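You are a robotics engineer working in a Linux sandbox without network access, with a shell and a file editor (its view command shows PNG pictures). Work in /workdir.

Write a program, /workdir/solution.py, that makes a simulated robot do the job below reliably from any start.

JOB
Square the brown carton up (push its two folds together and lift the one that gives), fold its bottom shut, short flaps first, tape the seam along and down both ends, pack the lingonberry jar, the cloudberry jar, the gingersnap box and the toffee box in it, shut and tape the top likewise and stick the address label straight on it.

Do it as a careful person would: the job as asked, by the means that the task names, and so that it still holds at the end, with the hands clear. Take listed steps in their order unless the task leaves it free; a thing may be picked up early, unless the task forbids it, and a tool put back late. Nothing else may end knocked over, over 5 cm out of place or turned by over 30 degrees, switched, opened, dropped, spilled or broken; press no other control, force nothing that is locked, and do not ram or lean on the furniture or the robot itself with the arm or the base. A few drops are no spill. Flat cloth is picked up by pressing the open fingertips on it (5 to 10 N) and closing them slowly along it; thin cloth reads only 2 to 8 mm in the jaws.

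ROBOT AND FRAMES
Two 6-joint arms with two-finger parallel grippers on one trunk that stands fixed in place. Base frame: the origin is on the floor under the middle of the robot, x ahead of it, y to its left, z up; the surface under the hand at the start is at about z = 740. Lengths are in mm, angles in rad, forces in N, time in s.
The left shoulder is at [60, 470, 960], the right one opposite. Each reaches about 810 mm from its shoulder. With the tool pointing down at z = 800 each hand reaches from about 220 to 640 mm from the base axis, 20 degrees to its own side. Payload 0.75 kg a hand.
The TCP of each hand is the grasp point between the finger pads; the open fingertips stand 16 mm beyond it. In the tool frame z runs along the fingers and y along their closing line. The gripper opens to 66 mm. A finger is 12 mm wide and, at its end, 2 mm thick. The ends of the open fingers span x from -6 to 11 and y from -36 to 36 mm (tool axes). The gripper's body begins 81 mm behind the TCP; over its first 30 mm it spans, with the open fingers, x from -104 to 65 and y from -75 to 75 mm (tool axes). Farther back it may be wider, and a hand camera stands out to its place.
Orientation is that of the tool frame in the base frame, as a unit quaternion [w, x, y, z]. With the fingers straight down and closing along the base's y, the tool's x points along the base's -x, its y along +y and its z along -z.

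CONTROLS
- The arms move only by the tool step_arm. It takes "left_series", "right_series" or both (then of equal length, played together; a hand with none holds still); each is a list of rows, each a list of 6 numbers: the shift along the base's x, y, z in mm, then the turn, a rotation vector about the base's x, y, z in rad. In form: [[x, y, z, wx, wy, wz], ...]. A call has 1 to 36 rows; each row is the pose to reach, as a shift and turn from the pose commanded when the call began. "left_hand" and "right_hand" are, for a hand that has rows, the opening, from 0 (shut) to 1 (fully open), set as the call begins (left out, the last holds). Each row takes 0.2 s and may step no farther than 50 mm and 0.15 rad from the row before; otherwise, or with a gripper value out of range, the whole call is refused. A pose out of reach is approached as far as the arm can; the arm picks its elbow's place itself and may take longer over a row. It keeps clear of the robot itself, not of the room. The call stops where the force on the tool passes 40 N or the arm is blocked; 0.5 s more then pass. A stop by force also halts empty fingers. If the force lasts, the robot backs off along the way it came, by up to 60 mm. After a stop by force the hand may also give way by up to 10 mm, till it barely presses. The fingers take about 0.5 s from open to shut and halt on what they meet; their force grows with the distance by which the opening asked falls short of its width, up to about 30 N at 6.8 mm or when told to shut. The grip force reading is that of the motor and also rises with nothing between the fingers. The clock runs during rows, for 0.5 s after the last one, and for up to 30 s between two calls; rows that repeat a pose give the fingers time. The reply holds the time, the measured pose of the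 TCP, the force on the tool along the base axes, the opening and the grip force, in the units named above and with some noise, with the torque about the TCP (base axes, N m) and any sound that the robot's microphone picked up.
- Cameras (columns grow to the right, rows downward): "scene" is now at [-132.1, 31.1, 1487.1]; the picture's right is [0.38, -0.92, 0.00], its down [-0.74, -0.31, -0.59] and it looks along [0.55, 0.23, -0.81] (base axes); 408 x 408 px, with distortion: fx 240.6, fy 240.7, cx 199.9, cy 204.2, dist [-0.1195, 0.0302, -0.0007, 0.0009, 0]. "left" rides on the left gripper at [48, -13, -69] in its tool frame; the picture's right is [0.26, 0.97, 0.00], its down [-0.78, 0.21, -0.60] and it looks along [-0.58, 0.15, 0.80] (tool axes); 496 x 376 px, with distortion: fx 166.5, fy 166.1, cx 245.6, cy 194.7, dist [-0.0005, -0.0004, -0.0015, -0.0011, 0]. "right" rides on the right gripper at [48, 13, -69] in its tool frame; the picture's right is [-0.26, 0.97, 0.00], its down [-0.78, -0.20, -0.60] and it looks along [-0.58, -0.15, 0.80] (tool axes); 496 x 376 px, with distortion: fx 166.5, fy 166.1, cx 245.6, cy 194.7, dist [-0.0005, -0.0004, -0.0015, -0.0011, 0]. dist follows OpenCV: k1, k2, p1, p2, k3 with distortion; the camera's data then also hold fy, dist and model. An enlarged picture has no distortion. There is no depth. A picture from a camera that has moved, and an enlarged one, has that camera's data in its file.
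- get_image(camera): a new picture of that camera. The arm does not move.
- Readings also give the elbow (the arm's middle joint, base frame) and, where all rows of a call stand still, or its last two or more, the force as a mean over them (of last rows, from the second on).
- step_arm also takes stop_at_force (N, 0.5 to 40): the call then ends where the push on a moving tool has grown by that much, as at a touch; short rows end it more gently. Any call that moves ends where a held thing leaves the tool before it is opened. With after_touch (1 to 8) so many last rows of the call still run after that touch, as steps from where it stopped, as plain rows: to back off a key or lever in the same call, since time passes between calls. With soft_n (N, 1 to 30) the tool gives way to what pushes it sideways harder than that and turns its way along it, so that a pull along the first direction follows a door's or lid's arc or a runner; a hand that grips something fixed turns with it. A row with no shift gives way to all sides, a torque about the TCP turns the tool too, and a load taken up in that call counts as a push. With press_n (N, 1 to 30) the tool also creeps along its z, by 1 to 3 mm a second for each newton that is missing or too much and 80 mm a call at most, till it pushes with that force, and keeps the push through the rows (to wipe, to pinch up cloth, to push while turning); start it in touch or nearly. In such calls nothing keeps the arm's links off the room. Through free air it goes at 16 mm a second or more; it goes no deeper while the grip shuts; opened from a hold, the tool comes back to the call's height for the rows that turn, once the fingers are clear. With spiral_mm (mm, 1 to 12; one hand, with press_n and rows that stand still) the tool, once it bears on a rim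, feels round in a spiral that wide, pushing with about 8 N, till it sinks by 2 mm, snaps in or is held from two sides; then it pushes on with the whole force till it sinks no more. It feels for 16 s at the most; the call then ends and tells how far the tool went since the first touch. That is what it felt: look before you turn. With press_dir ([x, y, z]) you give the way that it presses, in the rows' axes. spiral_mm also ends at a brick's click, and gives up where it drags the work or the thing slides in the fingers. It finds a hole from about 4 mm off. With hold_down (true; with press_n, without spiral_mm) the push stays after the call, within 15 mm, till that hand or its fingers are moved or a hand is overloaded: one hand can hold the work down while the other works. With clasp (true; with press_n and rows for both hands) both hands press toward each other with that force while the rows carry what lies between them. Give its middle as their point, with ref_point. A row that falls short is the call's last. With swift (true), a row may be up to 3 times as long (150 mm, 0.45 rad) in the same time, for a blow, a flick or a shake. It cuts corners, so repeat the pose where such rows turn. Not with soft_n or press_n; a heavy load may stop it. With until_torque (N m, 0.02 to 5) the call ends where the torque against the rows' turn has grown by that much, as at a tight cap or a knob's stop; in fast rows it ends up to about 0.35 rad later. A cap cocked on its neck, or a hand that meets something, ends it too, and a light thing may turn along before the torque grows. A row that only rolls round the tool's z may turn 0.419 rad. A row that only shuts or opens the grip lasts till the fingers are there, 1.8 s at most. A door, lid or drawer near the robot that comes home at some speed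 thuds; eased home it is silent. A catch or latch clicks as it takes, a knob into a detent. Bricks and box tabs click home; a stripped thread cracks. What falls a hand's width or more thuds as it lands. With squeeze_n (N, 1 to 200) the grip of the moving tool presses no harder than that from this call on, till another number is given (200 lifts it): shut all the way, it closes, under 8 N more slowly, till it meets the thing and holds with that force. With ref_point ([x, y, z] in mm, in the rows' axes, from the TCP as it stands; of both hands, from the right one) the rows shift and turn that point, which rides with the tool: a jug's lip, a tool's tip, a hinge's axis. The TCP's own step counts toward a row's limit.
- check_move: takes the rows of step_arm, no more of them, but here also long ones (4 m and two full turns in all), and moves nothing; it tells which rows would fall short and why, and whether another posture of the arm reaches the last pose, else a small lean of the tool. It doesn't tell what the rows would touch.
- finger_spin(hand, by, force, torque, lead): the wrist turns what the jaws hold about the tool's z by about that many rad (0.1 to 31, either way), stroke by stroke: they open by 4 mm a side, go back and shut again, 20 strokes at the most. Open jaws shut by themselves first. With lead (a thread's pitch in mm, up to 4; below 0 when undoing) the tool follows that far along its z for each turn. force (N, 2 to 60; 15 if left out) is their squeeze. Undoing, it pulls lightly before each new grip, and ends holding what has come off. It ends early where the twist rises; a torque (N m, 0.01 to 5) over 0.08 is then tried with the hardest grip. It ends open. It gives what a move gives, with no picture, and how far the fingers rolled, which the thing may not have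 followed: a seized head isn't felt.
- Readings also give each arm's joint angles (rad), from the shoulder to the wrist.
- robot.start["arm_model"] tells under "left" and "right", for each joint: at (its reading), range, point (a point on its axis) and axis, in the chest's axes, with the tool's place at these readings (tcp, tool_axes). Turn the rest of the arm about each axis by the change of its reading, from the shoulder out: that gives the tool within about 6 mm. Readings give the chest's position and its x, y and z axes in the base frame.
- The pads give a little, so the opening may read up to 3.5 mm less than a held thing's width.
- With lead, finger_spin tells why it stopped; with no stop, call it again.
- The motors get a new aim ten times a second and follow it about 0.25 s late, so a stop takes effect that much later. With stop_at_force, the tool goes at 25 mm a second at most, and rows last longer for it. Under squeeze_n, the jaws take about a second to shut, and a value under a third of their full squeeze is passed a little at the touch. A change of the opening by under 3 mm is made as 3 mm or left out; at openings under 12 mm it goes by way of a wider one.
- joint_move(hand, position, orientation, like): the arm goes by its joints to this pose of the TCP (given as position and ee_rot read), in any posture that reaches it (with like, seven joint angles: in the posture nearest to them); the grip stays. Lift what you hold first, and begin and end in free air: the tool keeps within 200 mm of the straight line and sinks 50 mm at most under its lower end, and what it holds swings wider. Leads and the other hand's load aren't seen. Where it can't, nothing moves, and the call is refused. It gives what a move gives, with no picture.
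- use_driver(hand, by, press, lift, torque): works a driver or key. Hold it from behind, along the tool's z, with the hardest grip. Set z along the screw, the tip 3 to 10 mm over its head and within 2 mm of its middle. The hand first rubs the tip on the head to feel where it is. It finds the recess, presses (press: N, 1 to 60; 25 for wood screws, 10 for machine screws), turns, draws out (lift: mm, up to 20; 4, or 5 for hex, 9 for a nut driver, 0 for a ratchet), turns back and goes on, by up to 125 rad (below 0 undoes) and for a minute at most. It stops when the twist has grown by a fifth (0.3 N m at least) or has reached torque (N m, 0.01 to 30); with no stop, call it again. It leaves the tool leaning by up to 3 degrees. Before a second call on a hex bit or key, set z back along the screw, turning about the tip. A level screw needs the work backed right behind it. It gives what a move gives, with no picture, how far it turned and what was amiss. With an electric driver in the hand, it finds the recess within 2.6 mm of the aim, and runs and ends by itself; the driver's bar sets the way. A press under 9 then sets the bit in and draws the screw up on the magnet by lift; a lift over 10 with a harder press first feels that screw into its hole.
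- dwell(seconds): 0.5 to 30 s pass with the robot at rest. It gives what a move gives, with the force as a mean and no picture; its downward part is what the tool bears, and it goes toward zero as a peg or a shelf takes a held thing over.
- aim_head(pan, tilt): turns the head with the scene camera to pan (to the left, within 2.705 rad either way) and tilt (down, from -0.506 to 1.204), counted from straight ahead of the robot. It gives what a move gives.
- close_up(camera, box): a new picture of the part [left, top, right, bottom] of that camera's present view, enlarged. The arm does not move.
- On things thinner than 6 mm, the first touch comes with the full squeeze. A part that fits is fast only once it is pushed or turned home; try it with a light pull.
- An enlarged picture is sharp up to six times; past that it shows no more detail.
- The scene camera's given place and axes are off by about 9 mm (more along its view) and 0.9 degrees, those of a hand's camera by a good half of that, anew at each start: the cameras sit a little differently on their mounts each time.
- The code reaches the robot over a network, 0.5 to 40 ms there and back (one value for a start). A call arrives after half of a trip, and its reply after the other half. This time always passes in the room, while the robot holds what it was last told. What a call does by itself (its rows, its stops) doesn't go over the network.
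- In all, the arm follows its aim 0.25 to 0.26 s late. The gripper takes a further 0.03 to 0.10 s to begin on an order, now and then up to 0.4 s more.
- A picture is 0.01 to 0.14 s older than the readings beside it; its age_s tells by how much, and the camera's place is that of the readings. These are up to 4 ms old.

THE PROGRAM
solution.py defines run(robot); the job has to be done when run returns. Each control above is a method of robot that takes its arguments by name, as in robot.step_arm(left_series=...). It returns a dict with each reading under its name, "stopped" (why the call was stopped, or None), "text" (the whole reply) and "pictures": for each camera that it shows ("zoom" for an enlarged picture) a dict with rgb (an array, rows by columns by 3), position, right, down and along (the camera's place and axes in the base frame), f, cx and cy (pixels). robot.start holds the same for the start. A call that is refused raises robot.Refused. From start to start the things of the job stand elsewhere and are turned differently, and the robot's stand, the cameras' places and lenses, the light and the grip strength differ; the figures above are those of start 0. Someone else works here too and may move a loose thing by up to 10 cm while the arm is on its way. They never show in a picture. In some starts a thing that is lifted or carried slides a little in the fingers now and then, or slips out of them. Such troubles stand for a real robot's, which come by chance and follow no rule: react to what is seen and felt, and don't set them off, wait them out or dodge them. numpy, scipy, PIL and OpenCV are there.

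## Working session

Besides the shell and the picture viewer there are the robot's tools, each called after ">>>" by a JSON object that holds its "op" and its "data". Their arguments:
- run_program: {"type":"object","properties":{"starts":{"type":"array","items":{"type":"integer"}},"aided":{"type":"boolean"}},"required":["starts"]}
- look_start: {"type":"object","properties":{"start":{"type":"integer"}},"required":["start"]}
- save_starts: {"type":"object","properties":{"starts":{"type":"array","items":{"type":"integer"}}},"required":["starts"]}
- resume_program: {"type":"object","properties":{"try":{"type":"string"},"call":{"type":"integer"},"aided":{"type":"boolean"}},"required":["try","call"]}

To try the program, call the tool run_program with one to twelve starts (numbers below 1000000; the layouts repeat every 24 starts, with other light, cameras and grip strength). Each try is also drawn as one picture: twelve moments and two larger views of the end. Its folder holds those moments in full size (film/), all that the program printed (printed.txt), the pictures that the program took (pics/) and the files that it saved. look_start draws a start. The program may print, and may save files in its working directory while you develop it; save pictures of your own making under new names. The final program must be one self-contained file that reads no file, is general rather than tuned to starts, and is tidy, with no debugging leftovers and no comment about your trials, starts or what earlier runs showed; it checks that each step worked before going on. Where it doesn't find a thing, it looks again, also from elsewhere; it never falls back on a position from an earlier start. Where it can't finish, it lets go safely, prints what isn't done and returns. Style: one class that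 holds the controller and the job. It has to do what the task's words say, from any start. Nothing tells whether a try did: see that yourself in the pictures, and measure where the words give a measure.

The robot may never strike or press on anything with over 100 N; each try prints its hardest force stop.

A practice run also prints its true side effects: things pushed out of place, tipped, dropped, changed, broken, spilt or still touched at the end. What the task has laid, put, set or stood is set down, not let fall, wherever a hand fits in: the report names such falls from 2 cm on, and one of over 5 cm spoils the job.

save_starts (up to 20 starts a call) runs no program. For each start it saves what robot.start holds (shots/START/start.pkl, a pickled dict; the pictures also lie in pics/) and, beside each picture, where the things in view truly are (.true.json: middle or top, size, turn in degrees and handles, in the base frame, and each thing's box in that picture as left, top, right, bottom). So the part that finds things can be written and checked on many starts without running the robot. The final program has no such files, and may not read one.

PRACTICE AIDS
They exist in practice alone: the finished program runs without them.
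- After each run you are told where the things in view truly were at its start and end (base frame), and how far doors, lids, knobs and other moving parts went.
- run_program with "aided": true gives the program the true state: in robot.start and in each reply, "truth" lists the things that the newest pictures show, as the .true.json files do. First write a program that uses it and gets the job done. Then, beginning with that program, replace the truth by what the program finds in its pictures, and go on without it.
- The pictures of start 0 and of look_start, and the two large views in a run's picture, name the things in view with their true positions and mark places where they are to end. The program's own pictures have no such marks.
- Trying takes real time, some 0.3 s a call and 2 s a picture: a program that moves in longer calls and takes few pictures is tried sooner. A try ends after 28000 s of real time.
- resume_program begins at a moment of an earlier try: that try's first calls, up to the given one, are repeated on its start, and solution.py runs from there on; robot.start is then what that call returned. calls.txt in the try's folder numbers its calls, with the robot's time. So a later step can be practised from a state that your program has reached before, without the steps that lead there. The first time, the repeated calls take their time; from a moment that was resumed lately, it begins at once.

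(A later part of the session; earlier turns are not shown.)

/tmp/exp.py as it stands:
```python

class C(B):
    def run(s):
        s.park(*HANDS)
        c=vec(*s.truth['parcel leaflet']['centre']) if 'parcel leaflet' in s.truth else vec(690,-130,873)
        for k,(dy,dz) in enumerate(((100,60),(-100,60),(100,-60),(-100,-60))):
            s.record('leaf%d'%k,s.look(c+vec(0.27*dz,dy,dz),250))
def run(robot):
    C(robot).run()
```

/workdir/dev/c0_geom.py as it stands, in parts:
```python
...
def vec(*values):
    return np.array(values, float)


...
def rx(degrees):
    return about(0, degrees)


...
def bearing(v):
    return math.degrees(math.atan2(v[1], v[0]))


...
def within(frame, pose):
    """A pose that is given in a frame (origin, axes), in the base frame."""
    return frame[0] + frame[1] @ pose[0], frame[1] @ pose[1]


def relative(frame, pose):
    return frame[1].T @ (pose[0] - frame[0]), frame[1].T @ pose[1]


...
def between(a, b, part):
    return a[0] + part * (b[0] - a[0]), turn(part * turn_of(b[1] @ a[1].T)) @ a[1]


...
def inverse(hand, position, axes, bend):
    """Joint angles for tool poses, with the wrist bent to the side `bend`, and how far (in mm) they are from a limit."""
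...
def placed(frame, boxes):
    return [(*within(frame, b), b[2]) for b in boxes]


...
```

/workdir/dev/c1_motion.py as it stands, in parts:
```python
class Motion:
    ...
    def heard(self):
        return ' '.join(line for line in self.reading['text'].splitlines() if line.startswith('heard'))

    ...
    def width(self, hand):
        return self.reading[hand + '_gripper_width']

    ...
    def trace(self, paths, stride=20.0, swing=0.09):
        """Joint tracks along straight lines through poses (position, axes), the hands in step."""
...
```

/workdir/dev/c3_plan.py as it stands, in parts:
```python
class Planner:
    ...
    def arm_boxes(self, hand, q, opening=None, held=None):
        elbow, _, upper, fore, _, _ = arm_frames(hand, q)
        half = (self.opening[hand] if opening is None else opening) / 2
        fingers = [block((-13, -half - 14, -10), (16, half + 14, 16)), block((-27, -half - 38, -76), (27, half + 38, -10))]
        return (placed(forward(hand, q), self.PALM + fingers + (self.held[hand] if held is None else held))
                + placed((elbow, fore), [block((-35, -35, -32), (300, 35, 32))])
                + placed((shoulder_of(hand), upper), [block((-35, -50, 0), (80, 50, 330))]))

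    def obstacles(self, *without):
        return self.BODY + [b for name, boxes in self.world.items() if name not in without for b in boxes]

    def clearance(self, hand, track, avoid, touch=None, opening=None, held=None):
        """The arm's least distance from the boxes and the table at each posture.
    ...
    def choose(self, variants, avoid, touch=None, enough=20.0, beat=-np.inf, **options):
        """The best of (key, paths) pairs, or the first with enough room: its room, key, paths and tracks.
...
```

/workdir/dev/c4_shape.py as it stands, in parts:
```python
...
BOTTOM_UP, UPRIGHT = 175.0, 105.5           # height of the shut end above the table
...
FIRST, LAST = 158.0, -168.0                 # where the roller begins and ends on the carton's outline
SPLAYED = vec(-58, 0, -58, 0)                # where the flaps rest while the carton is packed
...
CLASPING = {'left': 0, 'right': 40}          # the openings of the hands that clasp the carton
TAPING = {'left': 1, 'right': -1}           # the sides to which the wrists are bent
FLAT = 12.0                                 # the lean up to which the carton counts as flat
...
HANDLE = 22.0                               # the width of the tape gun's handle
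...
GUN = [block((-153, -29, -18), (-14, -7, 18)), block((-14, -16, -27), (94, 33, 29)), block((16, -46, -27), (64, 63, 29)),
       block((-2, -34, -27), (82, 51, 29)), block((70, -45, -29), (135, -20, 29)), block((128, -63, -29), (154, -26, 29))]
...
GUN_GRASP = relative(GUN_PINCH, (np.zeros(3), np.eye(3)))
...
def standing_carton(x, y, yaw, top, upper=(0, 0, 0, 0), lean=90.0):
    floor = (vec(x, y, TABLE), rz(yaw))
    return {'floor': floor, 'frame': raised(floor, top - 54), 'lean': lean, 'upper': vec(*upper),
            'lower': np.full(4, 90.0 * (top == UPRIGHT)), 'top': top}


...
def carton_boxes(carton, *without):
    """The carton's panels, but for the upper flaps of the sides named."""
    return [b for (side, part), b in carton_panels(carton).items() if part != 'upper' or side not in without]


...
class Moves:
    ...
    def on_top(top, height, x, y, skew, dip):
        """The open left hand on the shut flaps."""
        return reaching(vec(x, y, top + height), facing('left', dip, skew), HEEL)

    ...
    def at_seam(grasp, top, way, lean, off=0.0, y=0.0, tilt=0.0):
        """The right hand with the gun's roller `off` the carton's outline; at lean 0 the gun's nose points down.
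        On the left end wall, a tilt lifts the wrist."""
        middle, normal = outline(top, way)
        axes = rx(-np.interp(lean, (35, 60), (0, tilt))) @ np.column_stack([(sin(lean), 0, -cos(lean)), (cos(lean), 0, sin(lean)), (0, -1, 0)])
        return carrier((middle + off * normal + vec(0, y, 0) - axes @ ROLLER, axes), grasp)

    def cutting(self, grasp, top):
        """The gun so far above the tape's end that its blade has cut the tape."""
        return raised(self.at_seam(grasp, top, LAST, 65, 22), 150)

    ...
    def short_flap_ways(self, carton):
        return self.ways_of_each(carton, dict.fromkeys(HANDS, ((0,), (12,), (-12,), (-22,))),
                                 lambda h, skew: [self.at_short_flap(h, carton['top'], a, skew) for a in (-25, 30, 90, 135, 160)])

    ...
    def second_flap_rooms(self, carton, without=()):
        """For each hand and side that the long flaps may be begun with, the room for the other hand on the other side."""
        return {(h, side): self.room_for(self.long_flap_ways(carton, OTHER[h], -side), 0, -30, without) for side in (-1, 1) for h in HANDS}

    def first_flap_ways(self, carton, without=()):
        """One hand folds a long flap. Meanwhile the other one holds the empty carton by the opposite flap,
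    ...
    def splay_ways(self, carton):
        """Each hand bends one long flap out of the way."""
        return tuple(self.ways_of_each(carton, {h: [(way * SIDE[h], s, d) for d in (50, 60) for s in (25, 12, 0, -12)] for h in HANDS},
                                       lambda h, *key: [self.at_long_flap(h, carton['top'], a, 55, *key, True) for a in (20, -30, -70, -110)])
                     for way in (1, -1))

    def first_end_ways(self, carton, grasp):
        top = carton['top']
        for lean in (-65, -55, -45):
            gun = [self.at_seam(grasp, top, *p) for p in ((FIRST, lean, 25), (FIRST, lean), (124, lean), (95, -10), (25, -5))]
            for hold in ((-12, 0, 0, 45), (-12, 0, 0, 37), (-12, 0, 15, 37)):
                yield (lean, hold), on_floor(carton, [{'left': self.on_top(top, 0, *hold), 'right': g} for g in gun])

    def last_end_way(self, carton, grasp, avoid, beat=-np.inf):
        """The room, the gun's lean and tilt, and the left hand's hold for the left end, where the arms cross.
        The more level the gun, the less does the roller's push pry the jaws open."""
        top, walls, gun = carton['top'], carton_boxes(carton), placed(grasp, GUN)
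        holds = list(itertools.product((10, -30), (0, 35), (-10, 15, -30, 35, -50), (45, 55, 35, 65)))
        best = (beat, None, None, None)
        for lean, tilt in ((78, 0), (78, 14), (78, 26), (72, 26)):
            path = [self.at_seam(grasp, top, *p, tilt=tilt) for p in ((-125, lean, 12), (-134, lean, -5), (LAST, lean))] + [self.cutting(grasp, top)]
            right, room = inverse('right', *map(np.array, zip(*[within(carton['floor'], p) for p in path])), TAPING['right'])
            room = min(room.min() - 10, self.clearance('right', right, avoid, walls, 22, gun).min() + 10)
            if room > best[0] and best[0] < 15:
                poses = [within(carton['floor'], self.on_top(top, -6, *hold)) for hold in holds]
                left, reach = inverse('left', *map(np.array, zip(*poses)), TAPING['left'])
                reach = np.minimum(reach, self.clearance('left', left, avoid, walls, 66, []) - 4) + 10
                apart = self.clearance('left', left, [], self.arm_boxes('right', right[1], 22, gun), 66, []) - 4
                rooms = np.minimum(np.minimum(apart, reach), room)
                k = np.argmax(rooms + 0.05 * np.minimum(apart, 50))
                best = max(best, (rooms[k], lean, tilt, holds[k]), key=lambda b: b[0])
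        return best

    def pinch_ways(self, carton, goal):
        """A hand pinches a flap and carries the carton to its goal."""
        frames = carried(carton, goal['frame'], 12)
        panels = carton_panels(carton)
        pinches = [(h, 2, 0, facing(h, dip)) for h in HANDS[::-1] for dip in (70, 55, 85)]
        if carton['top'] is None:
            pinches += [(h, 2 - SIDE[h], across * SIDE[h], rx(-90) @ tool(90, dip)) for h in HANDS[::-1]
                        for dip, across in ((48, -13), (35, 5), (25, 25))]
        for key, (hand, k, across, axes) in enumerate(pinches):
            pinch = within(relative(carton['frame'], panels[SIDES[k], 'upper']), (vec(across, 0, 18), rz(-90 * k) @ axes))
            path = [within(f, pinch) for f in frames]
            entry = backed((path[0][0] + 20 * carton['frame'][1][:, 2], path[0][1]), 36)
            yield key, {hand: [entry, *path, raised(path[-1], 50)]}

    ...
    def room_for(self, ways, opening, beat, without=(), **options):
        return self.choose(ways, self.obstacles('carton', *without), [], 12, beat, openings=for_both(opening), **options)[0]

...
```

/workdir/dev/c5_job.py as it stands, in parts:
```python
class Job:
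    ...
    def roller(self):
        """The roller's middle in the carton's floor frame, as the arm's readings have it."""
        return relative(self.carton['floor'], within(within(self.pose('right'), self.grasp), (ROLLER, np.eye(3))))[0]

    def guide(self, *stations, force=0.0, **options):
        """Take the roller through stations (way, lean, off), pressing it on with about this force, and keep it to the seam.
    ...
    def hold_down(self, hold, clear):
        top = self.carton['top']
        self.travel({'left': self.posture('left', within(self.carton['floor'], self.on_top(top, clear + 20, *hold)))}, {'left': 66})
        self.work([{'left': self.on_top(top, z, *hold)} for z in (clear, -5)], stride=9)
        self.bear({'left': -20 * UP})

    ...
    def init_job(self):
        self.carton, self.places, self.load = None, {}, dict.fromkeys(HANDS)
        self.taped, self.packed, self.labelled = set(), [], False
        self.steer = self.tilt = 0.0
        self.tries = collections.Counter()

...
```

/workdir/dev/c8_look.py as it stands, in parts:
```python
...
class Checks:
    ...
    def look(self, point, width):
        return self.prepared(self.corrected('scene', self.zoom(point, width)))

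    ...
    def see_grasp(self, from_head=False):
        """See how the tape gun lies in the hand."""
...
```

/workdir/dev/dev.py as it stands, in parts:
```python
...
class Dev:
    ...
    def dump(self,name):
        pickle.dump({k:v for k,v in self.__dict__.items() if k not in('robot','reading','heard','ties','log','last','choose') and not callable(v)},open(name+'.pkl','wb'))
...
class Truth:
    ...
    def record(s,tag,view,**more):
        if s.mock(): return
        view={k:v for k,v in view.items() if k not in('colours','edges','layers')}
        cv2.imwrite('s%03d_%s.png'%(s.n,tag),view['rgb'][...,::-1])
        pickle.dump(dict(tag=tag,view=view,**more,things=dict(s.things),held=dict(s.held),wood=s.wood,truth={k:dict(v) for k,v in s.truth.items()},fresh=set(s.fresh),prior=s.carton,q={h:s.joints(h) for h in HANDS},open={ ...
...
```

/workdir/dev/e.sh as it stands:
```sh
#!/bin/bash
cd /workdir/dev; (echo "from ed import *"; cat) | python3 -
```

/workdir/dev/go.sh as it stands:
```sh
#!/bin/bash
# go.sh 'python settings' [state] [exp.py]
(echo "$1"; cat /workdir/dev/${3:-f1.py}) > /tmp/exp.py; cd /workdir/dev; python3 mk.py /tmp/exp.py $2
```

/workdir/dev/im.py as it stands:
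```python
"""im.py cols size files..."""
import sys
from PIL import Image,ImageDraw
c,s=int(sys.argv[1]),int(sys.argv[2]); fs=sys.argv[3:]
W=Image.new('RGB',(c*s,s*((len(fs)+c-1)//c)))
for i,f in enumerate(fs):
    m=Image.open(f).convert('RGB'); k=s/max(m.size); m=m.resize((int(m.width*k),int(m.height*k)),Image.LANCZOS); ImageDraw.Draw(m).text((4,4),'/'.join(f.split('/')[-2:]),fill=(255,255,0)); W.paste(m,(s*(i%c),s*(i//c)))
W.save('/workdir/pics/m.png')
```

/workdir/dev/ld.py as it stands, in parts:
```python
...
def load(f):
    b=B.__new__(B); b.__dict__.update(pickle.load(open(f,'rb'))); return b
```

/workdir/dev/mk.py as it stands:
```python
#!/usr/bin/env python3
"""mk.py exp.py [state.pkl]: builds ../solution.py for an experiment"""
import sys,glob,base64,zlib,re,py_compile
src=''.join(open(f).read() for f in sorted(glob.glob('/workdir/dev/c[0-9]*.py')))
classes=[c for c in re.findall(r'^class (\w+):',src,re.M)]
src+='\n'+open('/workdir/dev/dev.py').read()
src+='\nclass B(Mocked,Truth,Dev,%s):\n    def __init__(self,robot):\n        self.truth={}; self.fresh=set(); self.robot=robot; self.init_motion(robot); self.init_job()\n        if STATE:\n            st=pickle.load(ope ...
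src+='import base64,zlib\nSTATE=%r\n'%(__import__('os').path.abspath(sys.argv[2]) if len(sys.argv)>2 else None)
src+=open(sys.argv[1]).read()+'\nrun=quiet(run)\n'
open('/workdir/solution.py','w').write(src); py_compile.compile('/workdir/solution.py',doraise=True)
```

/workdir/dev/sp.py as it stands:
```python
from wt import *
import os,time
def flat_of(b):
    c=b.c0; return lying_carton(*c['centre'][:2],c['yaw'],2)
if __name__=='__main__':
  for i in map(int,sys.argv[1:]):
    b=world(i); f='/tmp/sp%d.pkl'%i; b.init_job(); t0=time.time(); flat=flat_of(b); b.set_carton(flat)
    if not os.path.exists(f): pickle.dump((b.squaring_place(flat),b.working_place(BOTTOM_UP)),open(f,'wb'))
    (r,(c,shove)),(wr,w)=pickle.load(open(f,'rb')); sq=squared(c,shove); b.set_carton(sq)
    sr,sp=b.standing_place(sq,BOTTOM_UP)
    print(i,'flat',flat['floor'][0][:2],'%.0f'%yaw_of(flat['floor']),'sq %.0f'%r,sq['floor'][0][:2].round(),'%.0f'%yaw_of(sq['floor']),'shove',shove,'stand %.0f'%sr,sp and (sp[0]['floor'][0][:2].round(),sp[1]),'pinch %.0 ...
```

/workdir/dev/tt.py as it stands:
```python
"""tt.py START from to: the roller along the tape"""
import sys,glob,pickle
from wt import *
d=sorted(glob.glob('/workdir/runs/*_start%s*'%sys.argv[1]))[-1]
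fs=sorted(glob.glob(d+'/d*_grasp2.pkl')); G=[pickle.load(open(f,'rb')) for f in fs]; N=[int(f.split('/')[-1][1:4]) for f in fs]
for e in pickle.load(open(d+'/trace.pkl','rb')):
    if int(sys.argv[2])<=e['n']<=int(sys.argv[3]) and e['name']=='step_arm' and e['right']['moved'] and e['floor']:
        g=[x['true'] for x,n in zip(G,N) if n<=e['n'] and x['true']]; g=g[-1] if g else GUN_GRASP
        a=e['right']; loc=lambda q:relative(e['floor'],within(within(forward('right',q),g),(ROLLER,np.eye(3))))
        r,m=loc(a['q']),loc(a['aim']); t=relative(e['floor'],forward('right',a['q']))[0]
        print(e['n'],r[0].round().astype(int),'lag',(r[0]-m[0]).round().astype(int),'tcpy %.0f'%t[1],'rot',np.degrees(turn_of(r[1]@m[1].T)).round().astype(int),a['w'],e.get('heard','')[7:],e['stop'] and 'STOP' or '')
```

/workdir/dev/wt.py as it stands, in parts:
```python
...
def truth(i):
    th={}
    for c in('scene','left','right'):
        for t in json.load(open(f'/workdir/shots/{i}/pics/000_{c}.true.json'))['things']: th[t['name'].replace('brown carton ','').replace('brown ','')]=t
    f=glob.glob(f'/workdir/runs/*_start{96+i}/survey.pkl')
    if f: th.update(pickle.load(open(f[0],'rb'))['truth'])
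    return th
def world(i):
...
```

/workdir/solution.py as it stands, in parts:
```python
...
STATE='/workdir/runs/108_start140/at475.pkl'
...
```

View /workdir/pics/m.png

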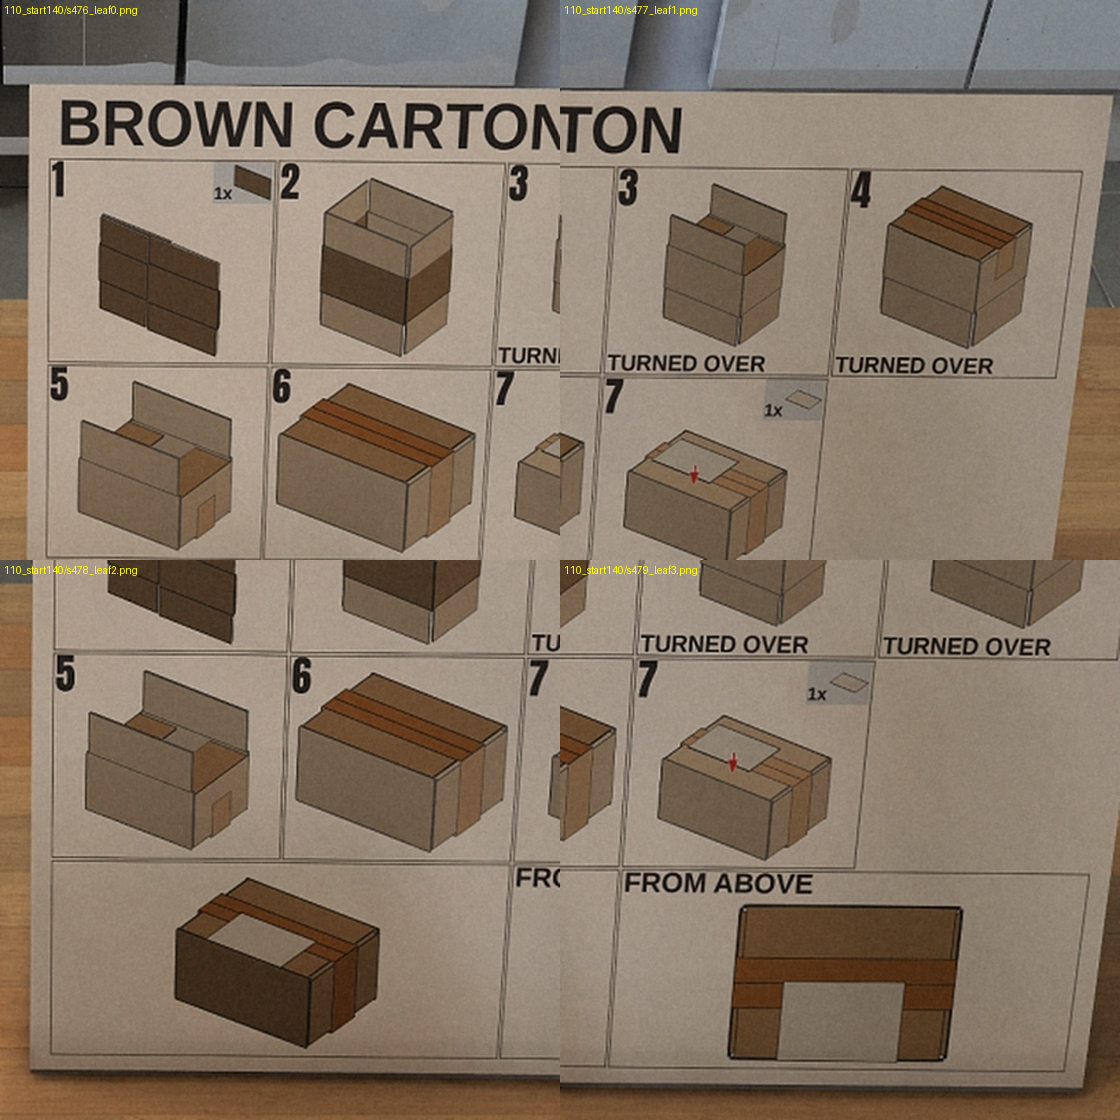

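```bash
cd /workdir/dev; cat > f9.py <<'EOF'
class C(B):
    def rep(s,tag):
        keep=s.reading; h=s.heard(); p=within(s.carton['floor'],(vec(-130,0,90),np.eye(3)))[0]; v=s.look(p,330); s.record('end',v); s.reading=keep
        g=s.truth['blue tape gun']; L=lambda p:relative(s.carton['floor'],(vec(*p),np.eye(3)))[0].round()
        print(s.n,tag,h[7:],'w',s.width('right'),'C',L(g['centre']),'H',L(g['handles'][0]),'roller',s.roller().round())
    def stick(s,way,lean,most=25.):
        if way!=-134: return super().stick(way,lean,most)
        for lean,s.tilt in ((80,26),(78,20),(76,15),(72,10),(70,0)):
            s.guide((way,lean,12),stride=6); f=super().stick(way,lean,17.5); ok='rip' in s.heard(); s.rep((lean,s.tilt,f))
            if ok: break
        t=s.tilt
        for w,l in ((-144,68),(-152,65),(-160,62),(-168,60)):
            s.guide((w,l,0),force=f+2.5,stride=5); s.rep((w,l))
        raise KeyError('x')
def run(robot):
    C(robot).run()
EOF
./go.sh 'MISHAPS=0' ../runs/108_start140/at475.pkl f9.py
```

```text
(no output)
```

>>> {"op": "resume_program", "data": {"try": "108_start140", "call": 475, "aided": true}}

```text
start 140: the program ran to its end; ended at 1075 s after 116 calls; force stops 0; side effects: parcel front top is still touched; parcel gun is still touched; picture: runs/111_start140/film.png
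truly, at the start (base frame, mm): brown carton middle [438.0, -160.0, 742.0], turned -75.0 degrees; lingonberry jar middle [434.0, 190.0, 781.0], turned -93.0 degrees; brown carton inside top [395.0, -171.0, 813.0], turned -75.0 degrees; cloudberry jar middle [429.0, 80.0, 781.0], turned -93.0 degrees; gingersnap box middle [347.0, 194.0, 768.0], turned -93.0 degrees; toffee box middle [342.0, 84.0, 765.0], turned -93.0 degrees; address label middle [537.0, 179.0, 815.0], turned -87.0 degrees; preserve board middle [389.0, 137.0, 744.0], turned -93.0 degrees; label feeder middle [563.0, 180.0, 777.0], turned -87.0 degrees; brown carton left bottom flap middle [351.0, -152.0, 748.0], turned to 0.0 degrees (shut 90.0, open 0.0); brown carton front bottom flap middle [355.0, -182.0, 742.0], turned to 0.0 degrees (shut 90.0, open 0.0); brown carton left wall middle [430.0, -131.0, 748.0], turned to 2.0 degrees (shut 90.0, open 0.0); brown carton left top flap middle [510.0, -110.0, 748.0], turned to 0.0 degrees (shut 90.0, open 0.0); brown carton front top flap middle [522.0, -138.0, 742.0], turned to 0.0 degrees (shut 90.0, open 0.0); brown carton back bottom flap middle [391.0, -317.0, 751.0], turned to 0.0 degrees (shut 90.0, open 0.0); brown carton back wall middle [474.0, -295.0, 751.0], turned to 178.0 degrees (shut 90.0, open 0.0)
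truly, at the end (base frame, mm): brown carton middle [418.0, -91.0, 792.0], turned -52.0 degrees; address label middle [537.0, 179.0, 815.0], turned -87.0 degrees; brown carton front top flap middle [390.0, -113.0, 843.0], turned to 90.3 degrees (shut 90.0, open 0.0); brown carton right top flap middle [403.0, -191.0, 839.0], turned to 90.1 degrees (shut 90.0, open 0.0); blue tape gun middle [250.0, 22.0, 899.0], turned -32.0 degrees; brown carton back top flap middle [337.0, -163.0, 843.0], turned to 89.8 degrees (shut 90.0, open 0.0); brown carton left top flap middle [324.0, -85.0, 839.0], turned to 90.0 degrees (shut 90.0, open 0.0); brown carton right wall middle [426.0, -218.0, 792.0], turned to 87.2 degrees (shut 90.0, open 0.0); brown carton back wall middle [309.0, -185.0, 792.0], turned to 92.8 degrees (shut 90.0, open 0.0); brown carton left wall middle [301.0, -58.0, 792.0], turned to 87.2 degrees (shut 90.0, open 0.0); preserve board middle [389.0, 137.0, 744.0], turned -93.0 degrees; label feeder middle [563.0, 180.0, 777.0], turned -87.0 degrees; parcel leaflet middle [761.0, -209.0, 873.0], turned -91.0 degrees
truly, parts that move: brown carton left bottom flap turns from 90 (shut) to 0 (open) degrees: 0 at the start, 0 to 0 on the way, 0 at the end; brown carton front bottom flap turns from 90 (shut) to 0 (open) degrees: 0 at the start, 0 to 90 on the way, 90 at the end; brown carton left wall turns from 90 (shut) to 0 (open) degrees: 2 at the start, 2 to 87.2 on the way, 87.2 at the end; brown carton left top flap turns from 90 (shut) to 0 (open) degrees: 0 at the start, 0 to 90 on the way, 90 at the end; brown carton front top flap turns from 90 (shut) to 0 (open) degrees: 0 at the start, 0 to 90.4 on the way, 90.3 at the end; brown carton back bottom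 flap turns from 90 (shut) to 0 (open) degrees: 0 at the start, 0 to 90 on the way, 90 at the end; brown carton back wall turns from 90 (shut) to 0 (open) degrees: 178 at the start, 92.8 to 178 on the way, 92.8 at the end; brown carton back top flap turns from 90 (shut) to 0 (open) degrees: 40.6 at the start, 40.6 to 90.3 on the way, 89.8 at the end
EXC KeyError('x') [('run', 2646), ('run', 1969), ('do_job', 1951), ('tape', 1761), ('stick', 2644)]
```

```bash
cd /workdir/dev; tail -14 ../runs/111_start140/log.txt | cut -c1-150
```

```text
487   grasp 0.67 turn -1 err [ 1. -2.  1.] w 22.0
REFUSED joint_move it found no way there; nothing moved
498   grasp 0.52 turn -0 err [-2. -4. -2.] w 22.0
528   grasp 0.54 turn 1 err [ 0. -6.  2.] w 22.0
539 (80, 26, np.float64(17.5))  w 23.8 C [-235.   27.  150.] H [-329.   34.  161.] roller [-103.   -1.   94.]
550 (78, 20, np.float64(17.5))  w 23.8 C [-231.   32.  154.] H [-322.   16.  177.] roller [-103.   -1.   96.]
561 (76, 15, np.float64(17.5))  w 23.8 C [-228.   29.  159.] H [-318.    7.  183.] roller [-103.   -4.   94.]
572 (72, 10, np.float64(17.5))  w 24.1 C [-221.   24.  168.] H [-309.    1.  196.] roller [-100.   -5.   96.]
583 (70, 0, np.float64(17.5))  w 24.5 C [-217.    8.  173.] H [-305.  -18.  201.] roller [-96.  -8.  95.]
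585 (-144, 68)  w 25.2 C [-213.   10.  167.] H [-300.  -15.  198.] roller [-92.  -6.  90.]
587 (-152, 65)  w 25.2 C [-207.    9.  164.] H [-293.  -16.  199.] roller [-90.  -5.  82.]
589 (-160, 62)  w 25.2 C [-201.    8.  163.] H [-284.  -18.  202.] roller [-87.  -7.  76.]
591 (-168, 60)  w 25.2 C [-197.    7.  159.] H [-279.  -18.  201.] roller [-86.  -7.  69.]
EXC KeyError('x') [('run', 2646), ('run', 1969), ('do_job', 1951), ('tape', 1761), ('stick', 2644)]
```

```bash
cd /workdir/dev; python3 tt.py 140 20 52 | cut -c1-90; R=../runs/111_start140; F=($R/s*_end.png); python3 im.py 3 440 ${F[1]} ${F[4]} ${F[8]}; python3 - <<'EOF'
import pickle
for e in pickle.load(open('/workdir/runs/111_start140/trace.pkl','rb')):
    if e['heard']: print(e['n'],e['heard'][7:],end='; ')
print()
for e in pickle.load(open('/workdir/runs/108_start123/trace.pkl','rb')):
    if e['heard'] and e['n']>240: print(e['n'],e['heard'][7:],end='; ')
EOF
```

```text
501 rip; 507 rip; 511 rip; 512 rip; 513 rip, rip; 514 rip; 518 rip, rip; 519 rip; 520 rip; 521 rip; 522 rip; 
270 rip; 271 rip; 276 rip; 280 rip; 281 rip; 282 rip; 283 rip; 287 rip; 288 rip, rip; 289 rip; 290 rip; 291 rip; 299 rip; 300 rip; 302 rip; 307 snap; 589 rip; 593 rip; 600 rip; 605 rip; 606 rip; 607 rip; 608 rip; 612 rip; 613 rip, rip; 614 rip; 615 rip; 616 rip; 641 snap; 683 rip; 684 rip; 688 rip; 693 rip; 694 rip; 695 rip, rip; 696 rip; 700 rip; 701 rip, rip; 702 rip; 703 rip; 704 rip; 729 snap; 771 rip; 772 rip; 776 rip; 781 rip; 782 rip; 783 rip, rip; 784 rip; 788 rip; 789 rip; 790 rip; 791 rip; 792 rip; 817 snap; 859 rip; 860 rip; 864 rip; 869 rip; 870 rip; 871 rip, rip; 872 rip; 876 rip; 877 rip, rip; 878 rip; 879 rip; 880 rip; 
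```

View /workdir/pics/m.png

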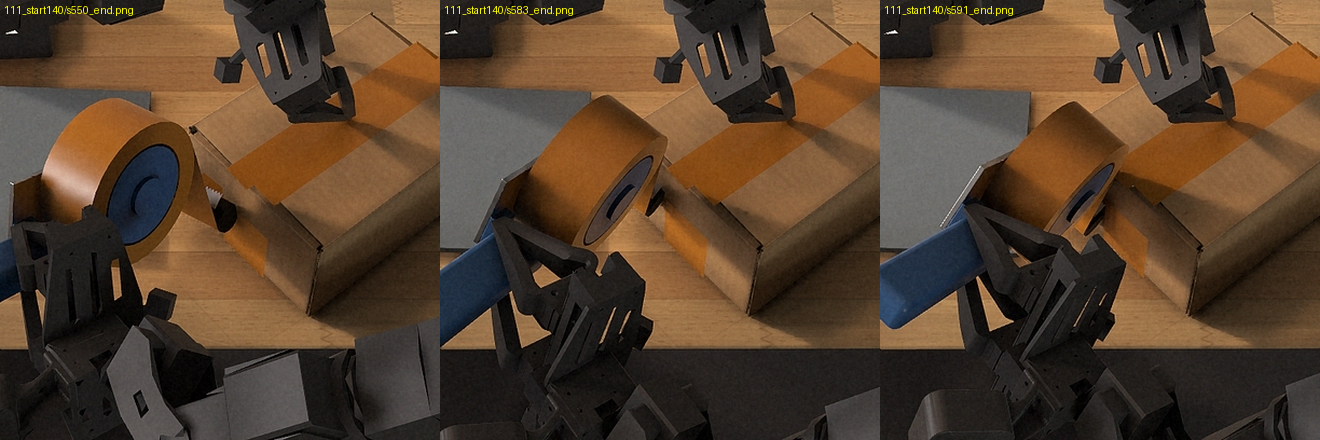

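```bash
cd /workdir/dev; cat > f9.py <<'EOF'
class C(B):
    def rep(s,tag):
        keep=s.reading; h=s.heard(); p=within(s.carton['floor'],(vec(-130,0,90),np.eye(3)))[0]; v=s.look(p,330); s.record('end',v); s.reading=keep
        g=s.truth['blue tape gun']; L=lambda p:relative(s.carton['floor'],(vec(*p),np.eye(3)))[0]
        d=rx(s.tilt)@(L(g['handles'][0])-L(g['centre']))
        print(s.n,tag,h[7:],'w',s.width('right'),'C',L(g['centre']).round(),'lean %.0f swivel %.0f'%(bearing((d[2],-d[0]))-10.8,bearing((-d[0],d[1]))),'roller',s.roller().round())
    def last_end_way(s,*a):
        r=super().last_end_way(*a)
        if len(a)>3: return r
        s.dump('le%03d'%s.n); s.last_end(r[3])
    def last_end(s,hold):
        lean,s.tilt=WAY[0][1:]; s.steer=0.0
        s.guide((-95, 15, 11), (-111, 35, 12), (-125, lean, 12), (-134, lean, 12), stride=7)
        s.hold_down(hold, 10); s.see_grasp(); s.rep('before')
        f=s.stick(-134,lean,17.5); s.rep(f)
        for w,l,s.tilt in WAY[1:]:
            s.guide((w,l,0),force=f+2.5,stride=5); s.rep((w,l,s.tilt))
        raise KeyError('x')
def run(robot):
    c=C(robot)
    if 'le' in STATE[-10:]: c.push={}; c.last_end((10,35,-10,45))
    c.run()
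EOF
./go.sh 'MISHAPS=0; WAY=((-134,78,14),(-144,76,14),(-152,73,14),(-160,70,14),(-168,68,14))' ../runs/108_start140/at475.pkl f9.py
```

```text
(no output)
```

>>> {"op": "resume_program", "data": {"try": "108_start140", "call": 475, "aided": true}}

```text
start 140: the program ran to its end; ended at 1022 s after 66 calls; force stops 0; side effects: parcel front top is still touched; parcel gun is still touched; picture: runs/112_start140/film.png
truly, at the start (base frame, mm): brown carton middle [438.0, -160.0, 742.0], turned -75.0 degrees; lingonberry jar middle [434.0, 190.0, 781.0], turned -93.0 degrees; brown carton inside top [395.0, -171.0, 813.0], turned -75.0 degrees; cloudberry jar middle [429.0, 80.0, 781.0], turned -93.0 degrees; gingersnap box middle [347.0, 194.0, 768.0], turned -93.0 degrees; toffee box middle [342.0, 84.0, 765.0], turned -93.0 degrees; address label middle [537.0, 179.0, 815.0], turned -87.0 degrees; preserve board middle [389.0, 137.0, 744.0], turned -93.0 degrees; label feeder middle [563.0, 180.0, 777.0], turned -87.0 degrees; brown carton left bottom flap middle [351.0, -152.0, 748.0], turned to 0.0 degrees (shut 90.0, open 0.0); brown carton front bottom flap middle [355.0, -182.0, 742.0], turned to 0.0 degrees (shut 90.0, open 0.0); brown carton left wall middle [430.0, -131.0, 748.0], turned to 2.0 degrees (shut 90.0, open 0.0); brown carton left top flap middle [510.0, -110.0, 748.0], turned to 0.0 degrees (shut 90.0, open 0.0); brown carton front top flap middle [522.0, -138.0, 742.0], turned to 0.0 degrees (shut 90.0, open 0.0); brown carton back bottom flap middle [391.0, -317.0, 751.0], turned to 0.0 degrees (shut 90.0, open 0.0); brown carton back wall middle [474.0, -295.0, 751.0], turned to 178.0 degrees (shut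 90.0, open 0.0)
truly, at the end (base frame, mm): brown carton middle [418.0, -91.0, 792.0], turned -52.0 degrees; address label middle [537.0, 179.0, 815.0], turned -87.0 degrees; brown carton front top flap middle [390.0, -113.0, 843.0], turned to 90.3 degrees (shut 90.0, open 0.0); brown carton right top flap middle [403.0, -191.0, 839.0], turned to 90.0 degrees (shut 90.0, open 0.0); blue tape gun middle [244.0, 54.0, 890.0], turned -61.0 degrees; brown carton back top flap middle [337.0, -162.0, 843.0], turned to 90.2 degrees (shut 90.0, open 0.0); brown carton left top flap middle [324.0, -85.0, 839.0], turned to 90.0 degrees (shut 90.0, open 0.0); brown carton right wall middle [426.0, -218.0, 792.0], turned to 87.2 degrees (shut 90.0, open 0.0); brown carton back wall middle [309.0, -184.0, 792.0], turned to 92.8 degrees (shut 90.0, open 0.0); brown carton left wall middle [301.0, -57.0, 792.0], turned to 87.2 degrees (shut 90.0, open 0.0); preserve board middle [389.0, 137.0, 744.0], turned -93.0 degrees; label feeder middle [563.0, 180.0, 777.0], turned -87.0 degrees; parcel leaflet middle [761.0, -209.0, 873.0], turned -91.0 degrees
truly, parts that move: brown carton left bottom flap turns from 90 (shut) to 0 (open) degrees: 0 at the start, 0 to 0 on the way, 0 at the end; brown carton front bottom flap turns from 90 (shut) to 0 (open) degrees: 0 at the start, 0 to 90 on the way, 90 at the end; brown carton left wall turns from 90 (shut) to 0 (open) degrees: 2 at the start, 2 to 87.2 on the way, 87.2 at the end; brown carton left top flap turns from 90 (shut) to 0 (open) degrees: 0 at the start, 0 to 90 on the way, 90 at the end; brown carton front top flap turns from 90 (shut) to 0 (open) degrees: 0 at the start, 0 to 90.4 on the way, 90.3 at the end; brown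 carton back bottom flap turns from 90 (shut) to 0 (open) degrees: 0 at the start, 0 to 90 on the way, 90 at the end; brown carton back wall turns from 90 (shut) to 0 (open) degrees: 178 at the start, 92.8 to 178 on the way, 92.8 at the end; brown carton back top flap turns from 90 (shut) to 0 (open) degrees: 40.6 at the start, 40.6 to 90.3 on the way, 90.2 at the end
EXC KeyError('x') [('run', 1969), ('do_job', 1951), ('tape', 1756), ('last_end_way', 2640), ('last_end', 2648)]
```

```bash
cd /workdir/dev; R=../runs/112_start140; tail -9 $R/log.txt | cut -c1-150; ls $R/le*; F=($R/s*_end.png); python3 im.py 3 440 ${F[0]} ${F[1]} ${F[5]}
```

```text
527   grasp 0.76 turn -1 err [ 0. -4.  0.] w 22.0
528 before  w 22.0 C [-258.   19.  166.] lean 77 swivel -0 roller [-131.    1.   91.]
533 5.0 rip w 22.0 C [-244.   19.  163.] lean 76 swivel 1 roller [-116.    1.   90.]
535 (-144, 76, 14)  w 22.0 C [-240.   19.  160.] lean 75 swivel 1 roller [-114.    1.   84.]
537 (-152, 73, 14)  w 22.0 C [-235.   22.  156.] lean 71 swivel 2 roller [-113.    2.   74.]
539 (-160, 70, 14) rip w 22.0 C [-230.   22.  154.] lean 68 swivel 2 roller [-112.    0.   68.]
  >> 540 heard: snap, rip
541 (-168, 68, 14) snap, rip w 22.3 C [-226.   22.  150.] lean 65 swivel 2 roller [-110.   -0.   60.]
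EXC KeyError('x') [('run', 1969), ('do_job', 1951), ('tape', 1756), ('last_end_way', 2640), ('last_end', 2648)]
../runs/112_start140/le521.pkl
```

```bash
cd /workdir/dev; sed -n 301,303p c4_shape.py; ./e.sh <<'EOF'
between('c4_shape.py','    def last_end_way','    def pinch_ways','''    def last_end_way(self, carton, grasp, avoid, beat=-np.inf):
        """The room, the gun's last lean and its tilt, and the left hand's hold for the left end, where the arms cross.
        Leaning the gun less and tilting it lift the hand off the robot's base, but the blade must not reach the wall."""
        top, walls, gun = carton['top'], carton_boxes(carton), placed(grasp, GUN)
        holds = list(itertools.product((10, -30), (0, 30), (-10, 15, -30, 35, -50), (45, 55, 35, 65)))
        best = (beat, None, None, None)
        for lean, tilt in ((78, 0), (78, 12), (74, 14), (70, 14)):
            stations = (-125, 78, 12), (-134, 78, -5), (LAST, lean)
            path = [self.at_seam(grasp, top, *p, tilt=tilt) for p in stations] + [self.cutting(grasp, top)]
            right, room = inverse('right', *map(np.array, zip(*[within(carton['floor'], p) for p in path])), TAPING['right'])
            room = min(room.min() - 10, self.clearance('right', right, avoid, walls, HANDLE, gun).min() + 16)
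            if room > best[0] and best[0] < 15:
                poses = [[within(carton['floor'], self.on_top(top, z, *hold)) for hold in holds] for z in (-6, 40)]
                (left, reach), (_, above) = (inverse('left', *map(np.array, zip(*p)), TAPING['left']) for p in poses)
                reach = np.min([reach, above, self.clearance('left', left, avoid, walls, HOLDING, []) - 4], axis=0) + 10
                apart = self.clearance('left', left, [], self.arm_boxes('right', right[1], HANDLE, gun), HOLDING, []) - 4
                rooms = np.minimum(np.minimum(apart, reach), room)
                k = np.argmax(rooms + 0.05 * np.minimum(np.minimum(apart, reach), 40))
                best = max(best, (rooms[k], lean, tilt, holds[k]), key=lambda b: b[0])
        return best

''')
sub('c4_shape.py',"TAPING = {","HOLDING = 40.0                              # the opening of the hand that holds the taped flaps down, clear of the creases\nTAPING = {")
EOF
cat > wp.py <<'EOF'
from sp import *
b=world(20); b.init_job(); b.world={}; top=UPRIGHT; free=b.obstacles(); s=b; b.packed=[]
shut=lambda c:{**c,'upper':np.full(4,90.)}; opened=lambda c:{**c,'upper':SPLAYED}
for yaw in (-50,-66,-75,-85):
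  for X,Y in itertools.product((340,380,420),(-120,-160,-200)):
    c=standing_carton(X,Y,yaw,top); le=s.last_end_way(shut(c),GUN_GRASP,free)
    if le[0]<3: continue
    print(yaw,X,Y,'last %.0f'%le[0],le[1:3],*['%s %.0f'%t for t in (('pinch',s.room_for(s.pinch_ways(c,c),30,-30)),('short',s.room_for(s.short_flap_ways(c),66,-30)),('second',max(s.second_flap_rooms(opened(c)).values())),('first',s.room_for(s.first_flap_ways(opened(c)),50,-30)),
      ('end',s.choose(s.first_end_ways(shut(c),GUN_GRASP),free,carton_boxes(shut(c)),20,-30,openings={'left':66,'right':22},held={'right':placed(GUN_GRASP,GUN)},bends=TAPING)[0]),('splay',s.room_for(s.splay_ways(c),0,-30)))],flush=True)
EOF
python3 wp.py
```

```text
                best = max(best, (rooms[k], lean, tilt, holds[k]), key=lambda b: b[0])
        return best

-50 340 -120 last 6 (70, 14) pinch 20 short 22 second 40 first 18 end 27 splay 21
-50 340 -160 last 6 (70, 14) pinch 30 short 22 second 40 first 18 end 20 splay 13
-50 340 -200 last 6 (70, 14) pinch 39 short 17 second 29 first 18 end 13 splay -2
-50 380 -120 last 6 (70, 14) pinch 10 short 22 second 40 first 18 end 27 splay 12
-50 380 -160 last 6 (70, 14) pinch 18 short 24 second 40 first 18 end 20 splay 5
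-50 380 -200 last 5 (70, 14) pinch 26 short 11 second 40 first 16 end 8 splay -20
-50 420 -120 last 12 (70, 14) pinch 1 short 18 second 40 first 18 end 22 splay 9
-50 420 -160 last 9 (70, 14) pinch 5 short 17 second 40 first 18 end 16 splay -8
-66 340 -120 last 6 (70, 14) pinch 29 short 40 second 22 first 17 end 25 splay 14
-66 340 -160 last 6 (70, 14) pinch 38 short 33 second 22 first 17 end 23 splay 7
-66 340 -200 last 3 (70, 14) pinch 40 short 18 second 18 first 14 end 17 splay -18
-66 380 -120 last 6 (74, 14) pinch 17 short 39 second 40 first 18 end 27 splay 15
-66 380 -160 last 9 (74, 14) pinch 26 short 26 second 40 first 17 end 16 splay 2
-66 420 -120 last 5 (78, 12) pinch 10 short 31 second 40 first 14 end 22 splay 8
-66 420 -160 last 4 (78, 0) pinch 13 short 18 second 40 first 14 end 17 splay -11
-75 340 -160 last 6 (74, 14) pinch 40 short 31 second 21 first 17 end 18 splay 10
-75 380 -160 last 5 (78, 12) pinch 31 short 23 second 40 first 17 end 20 splay 5
-85 340 -200 last 4 (78, 12) pinch 40 short 13 second 28 first 17 end -15 splay -2
```

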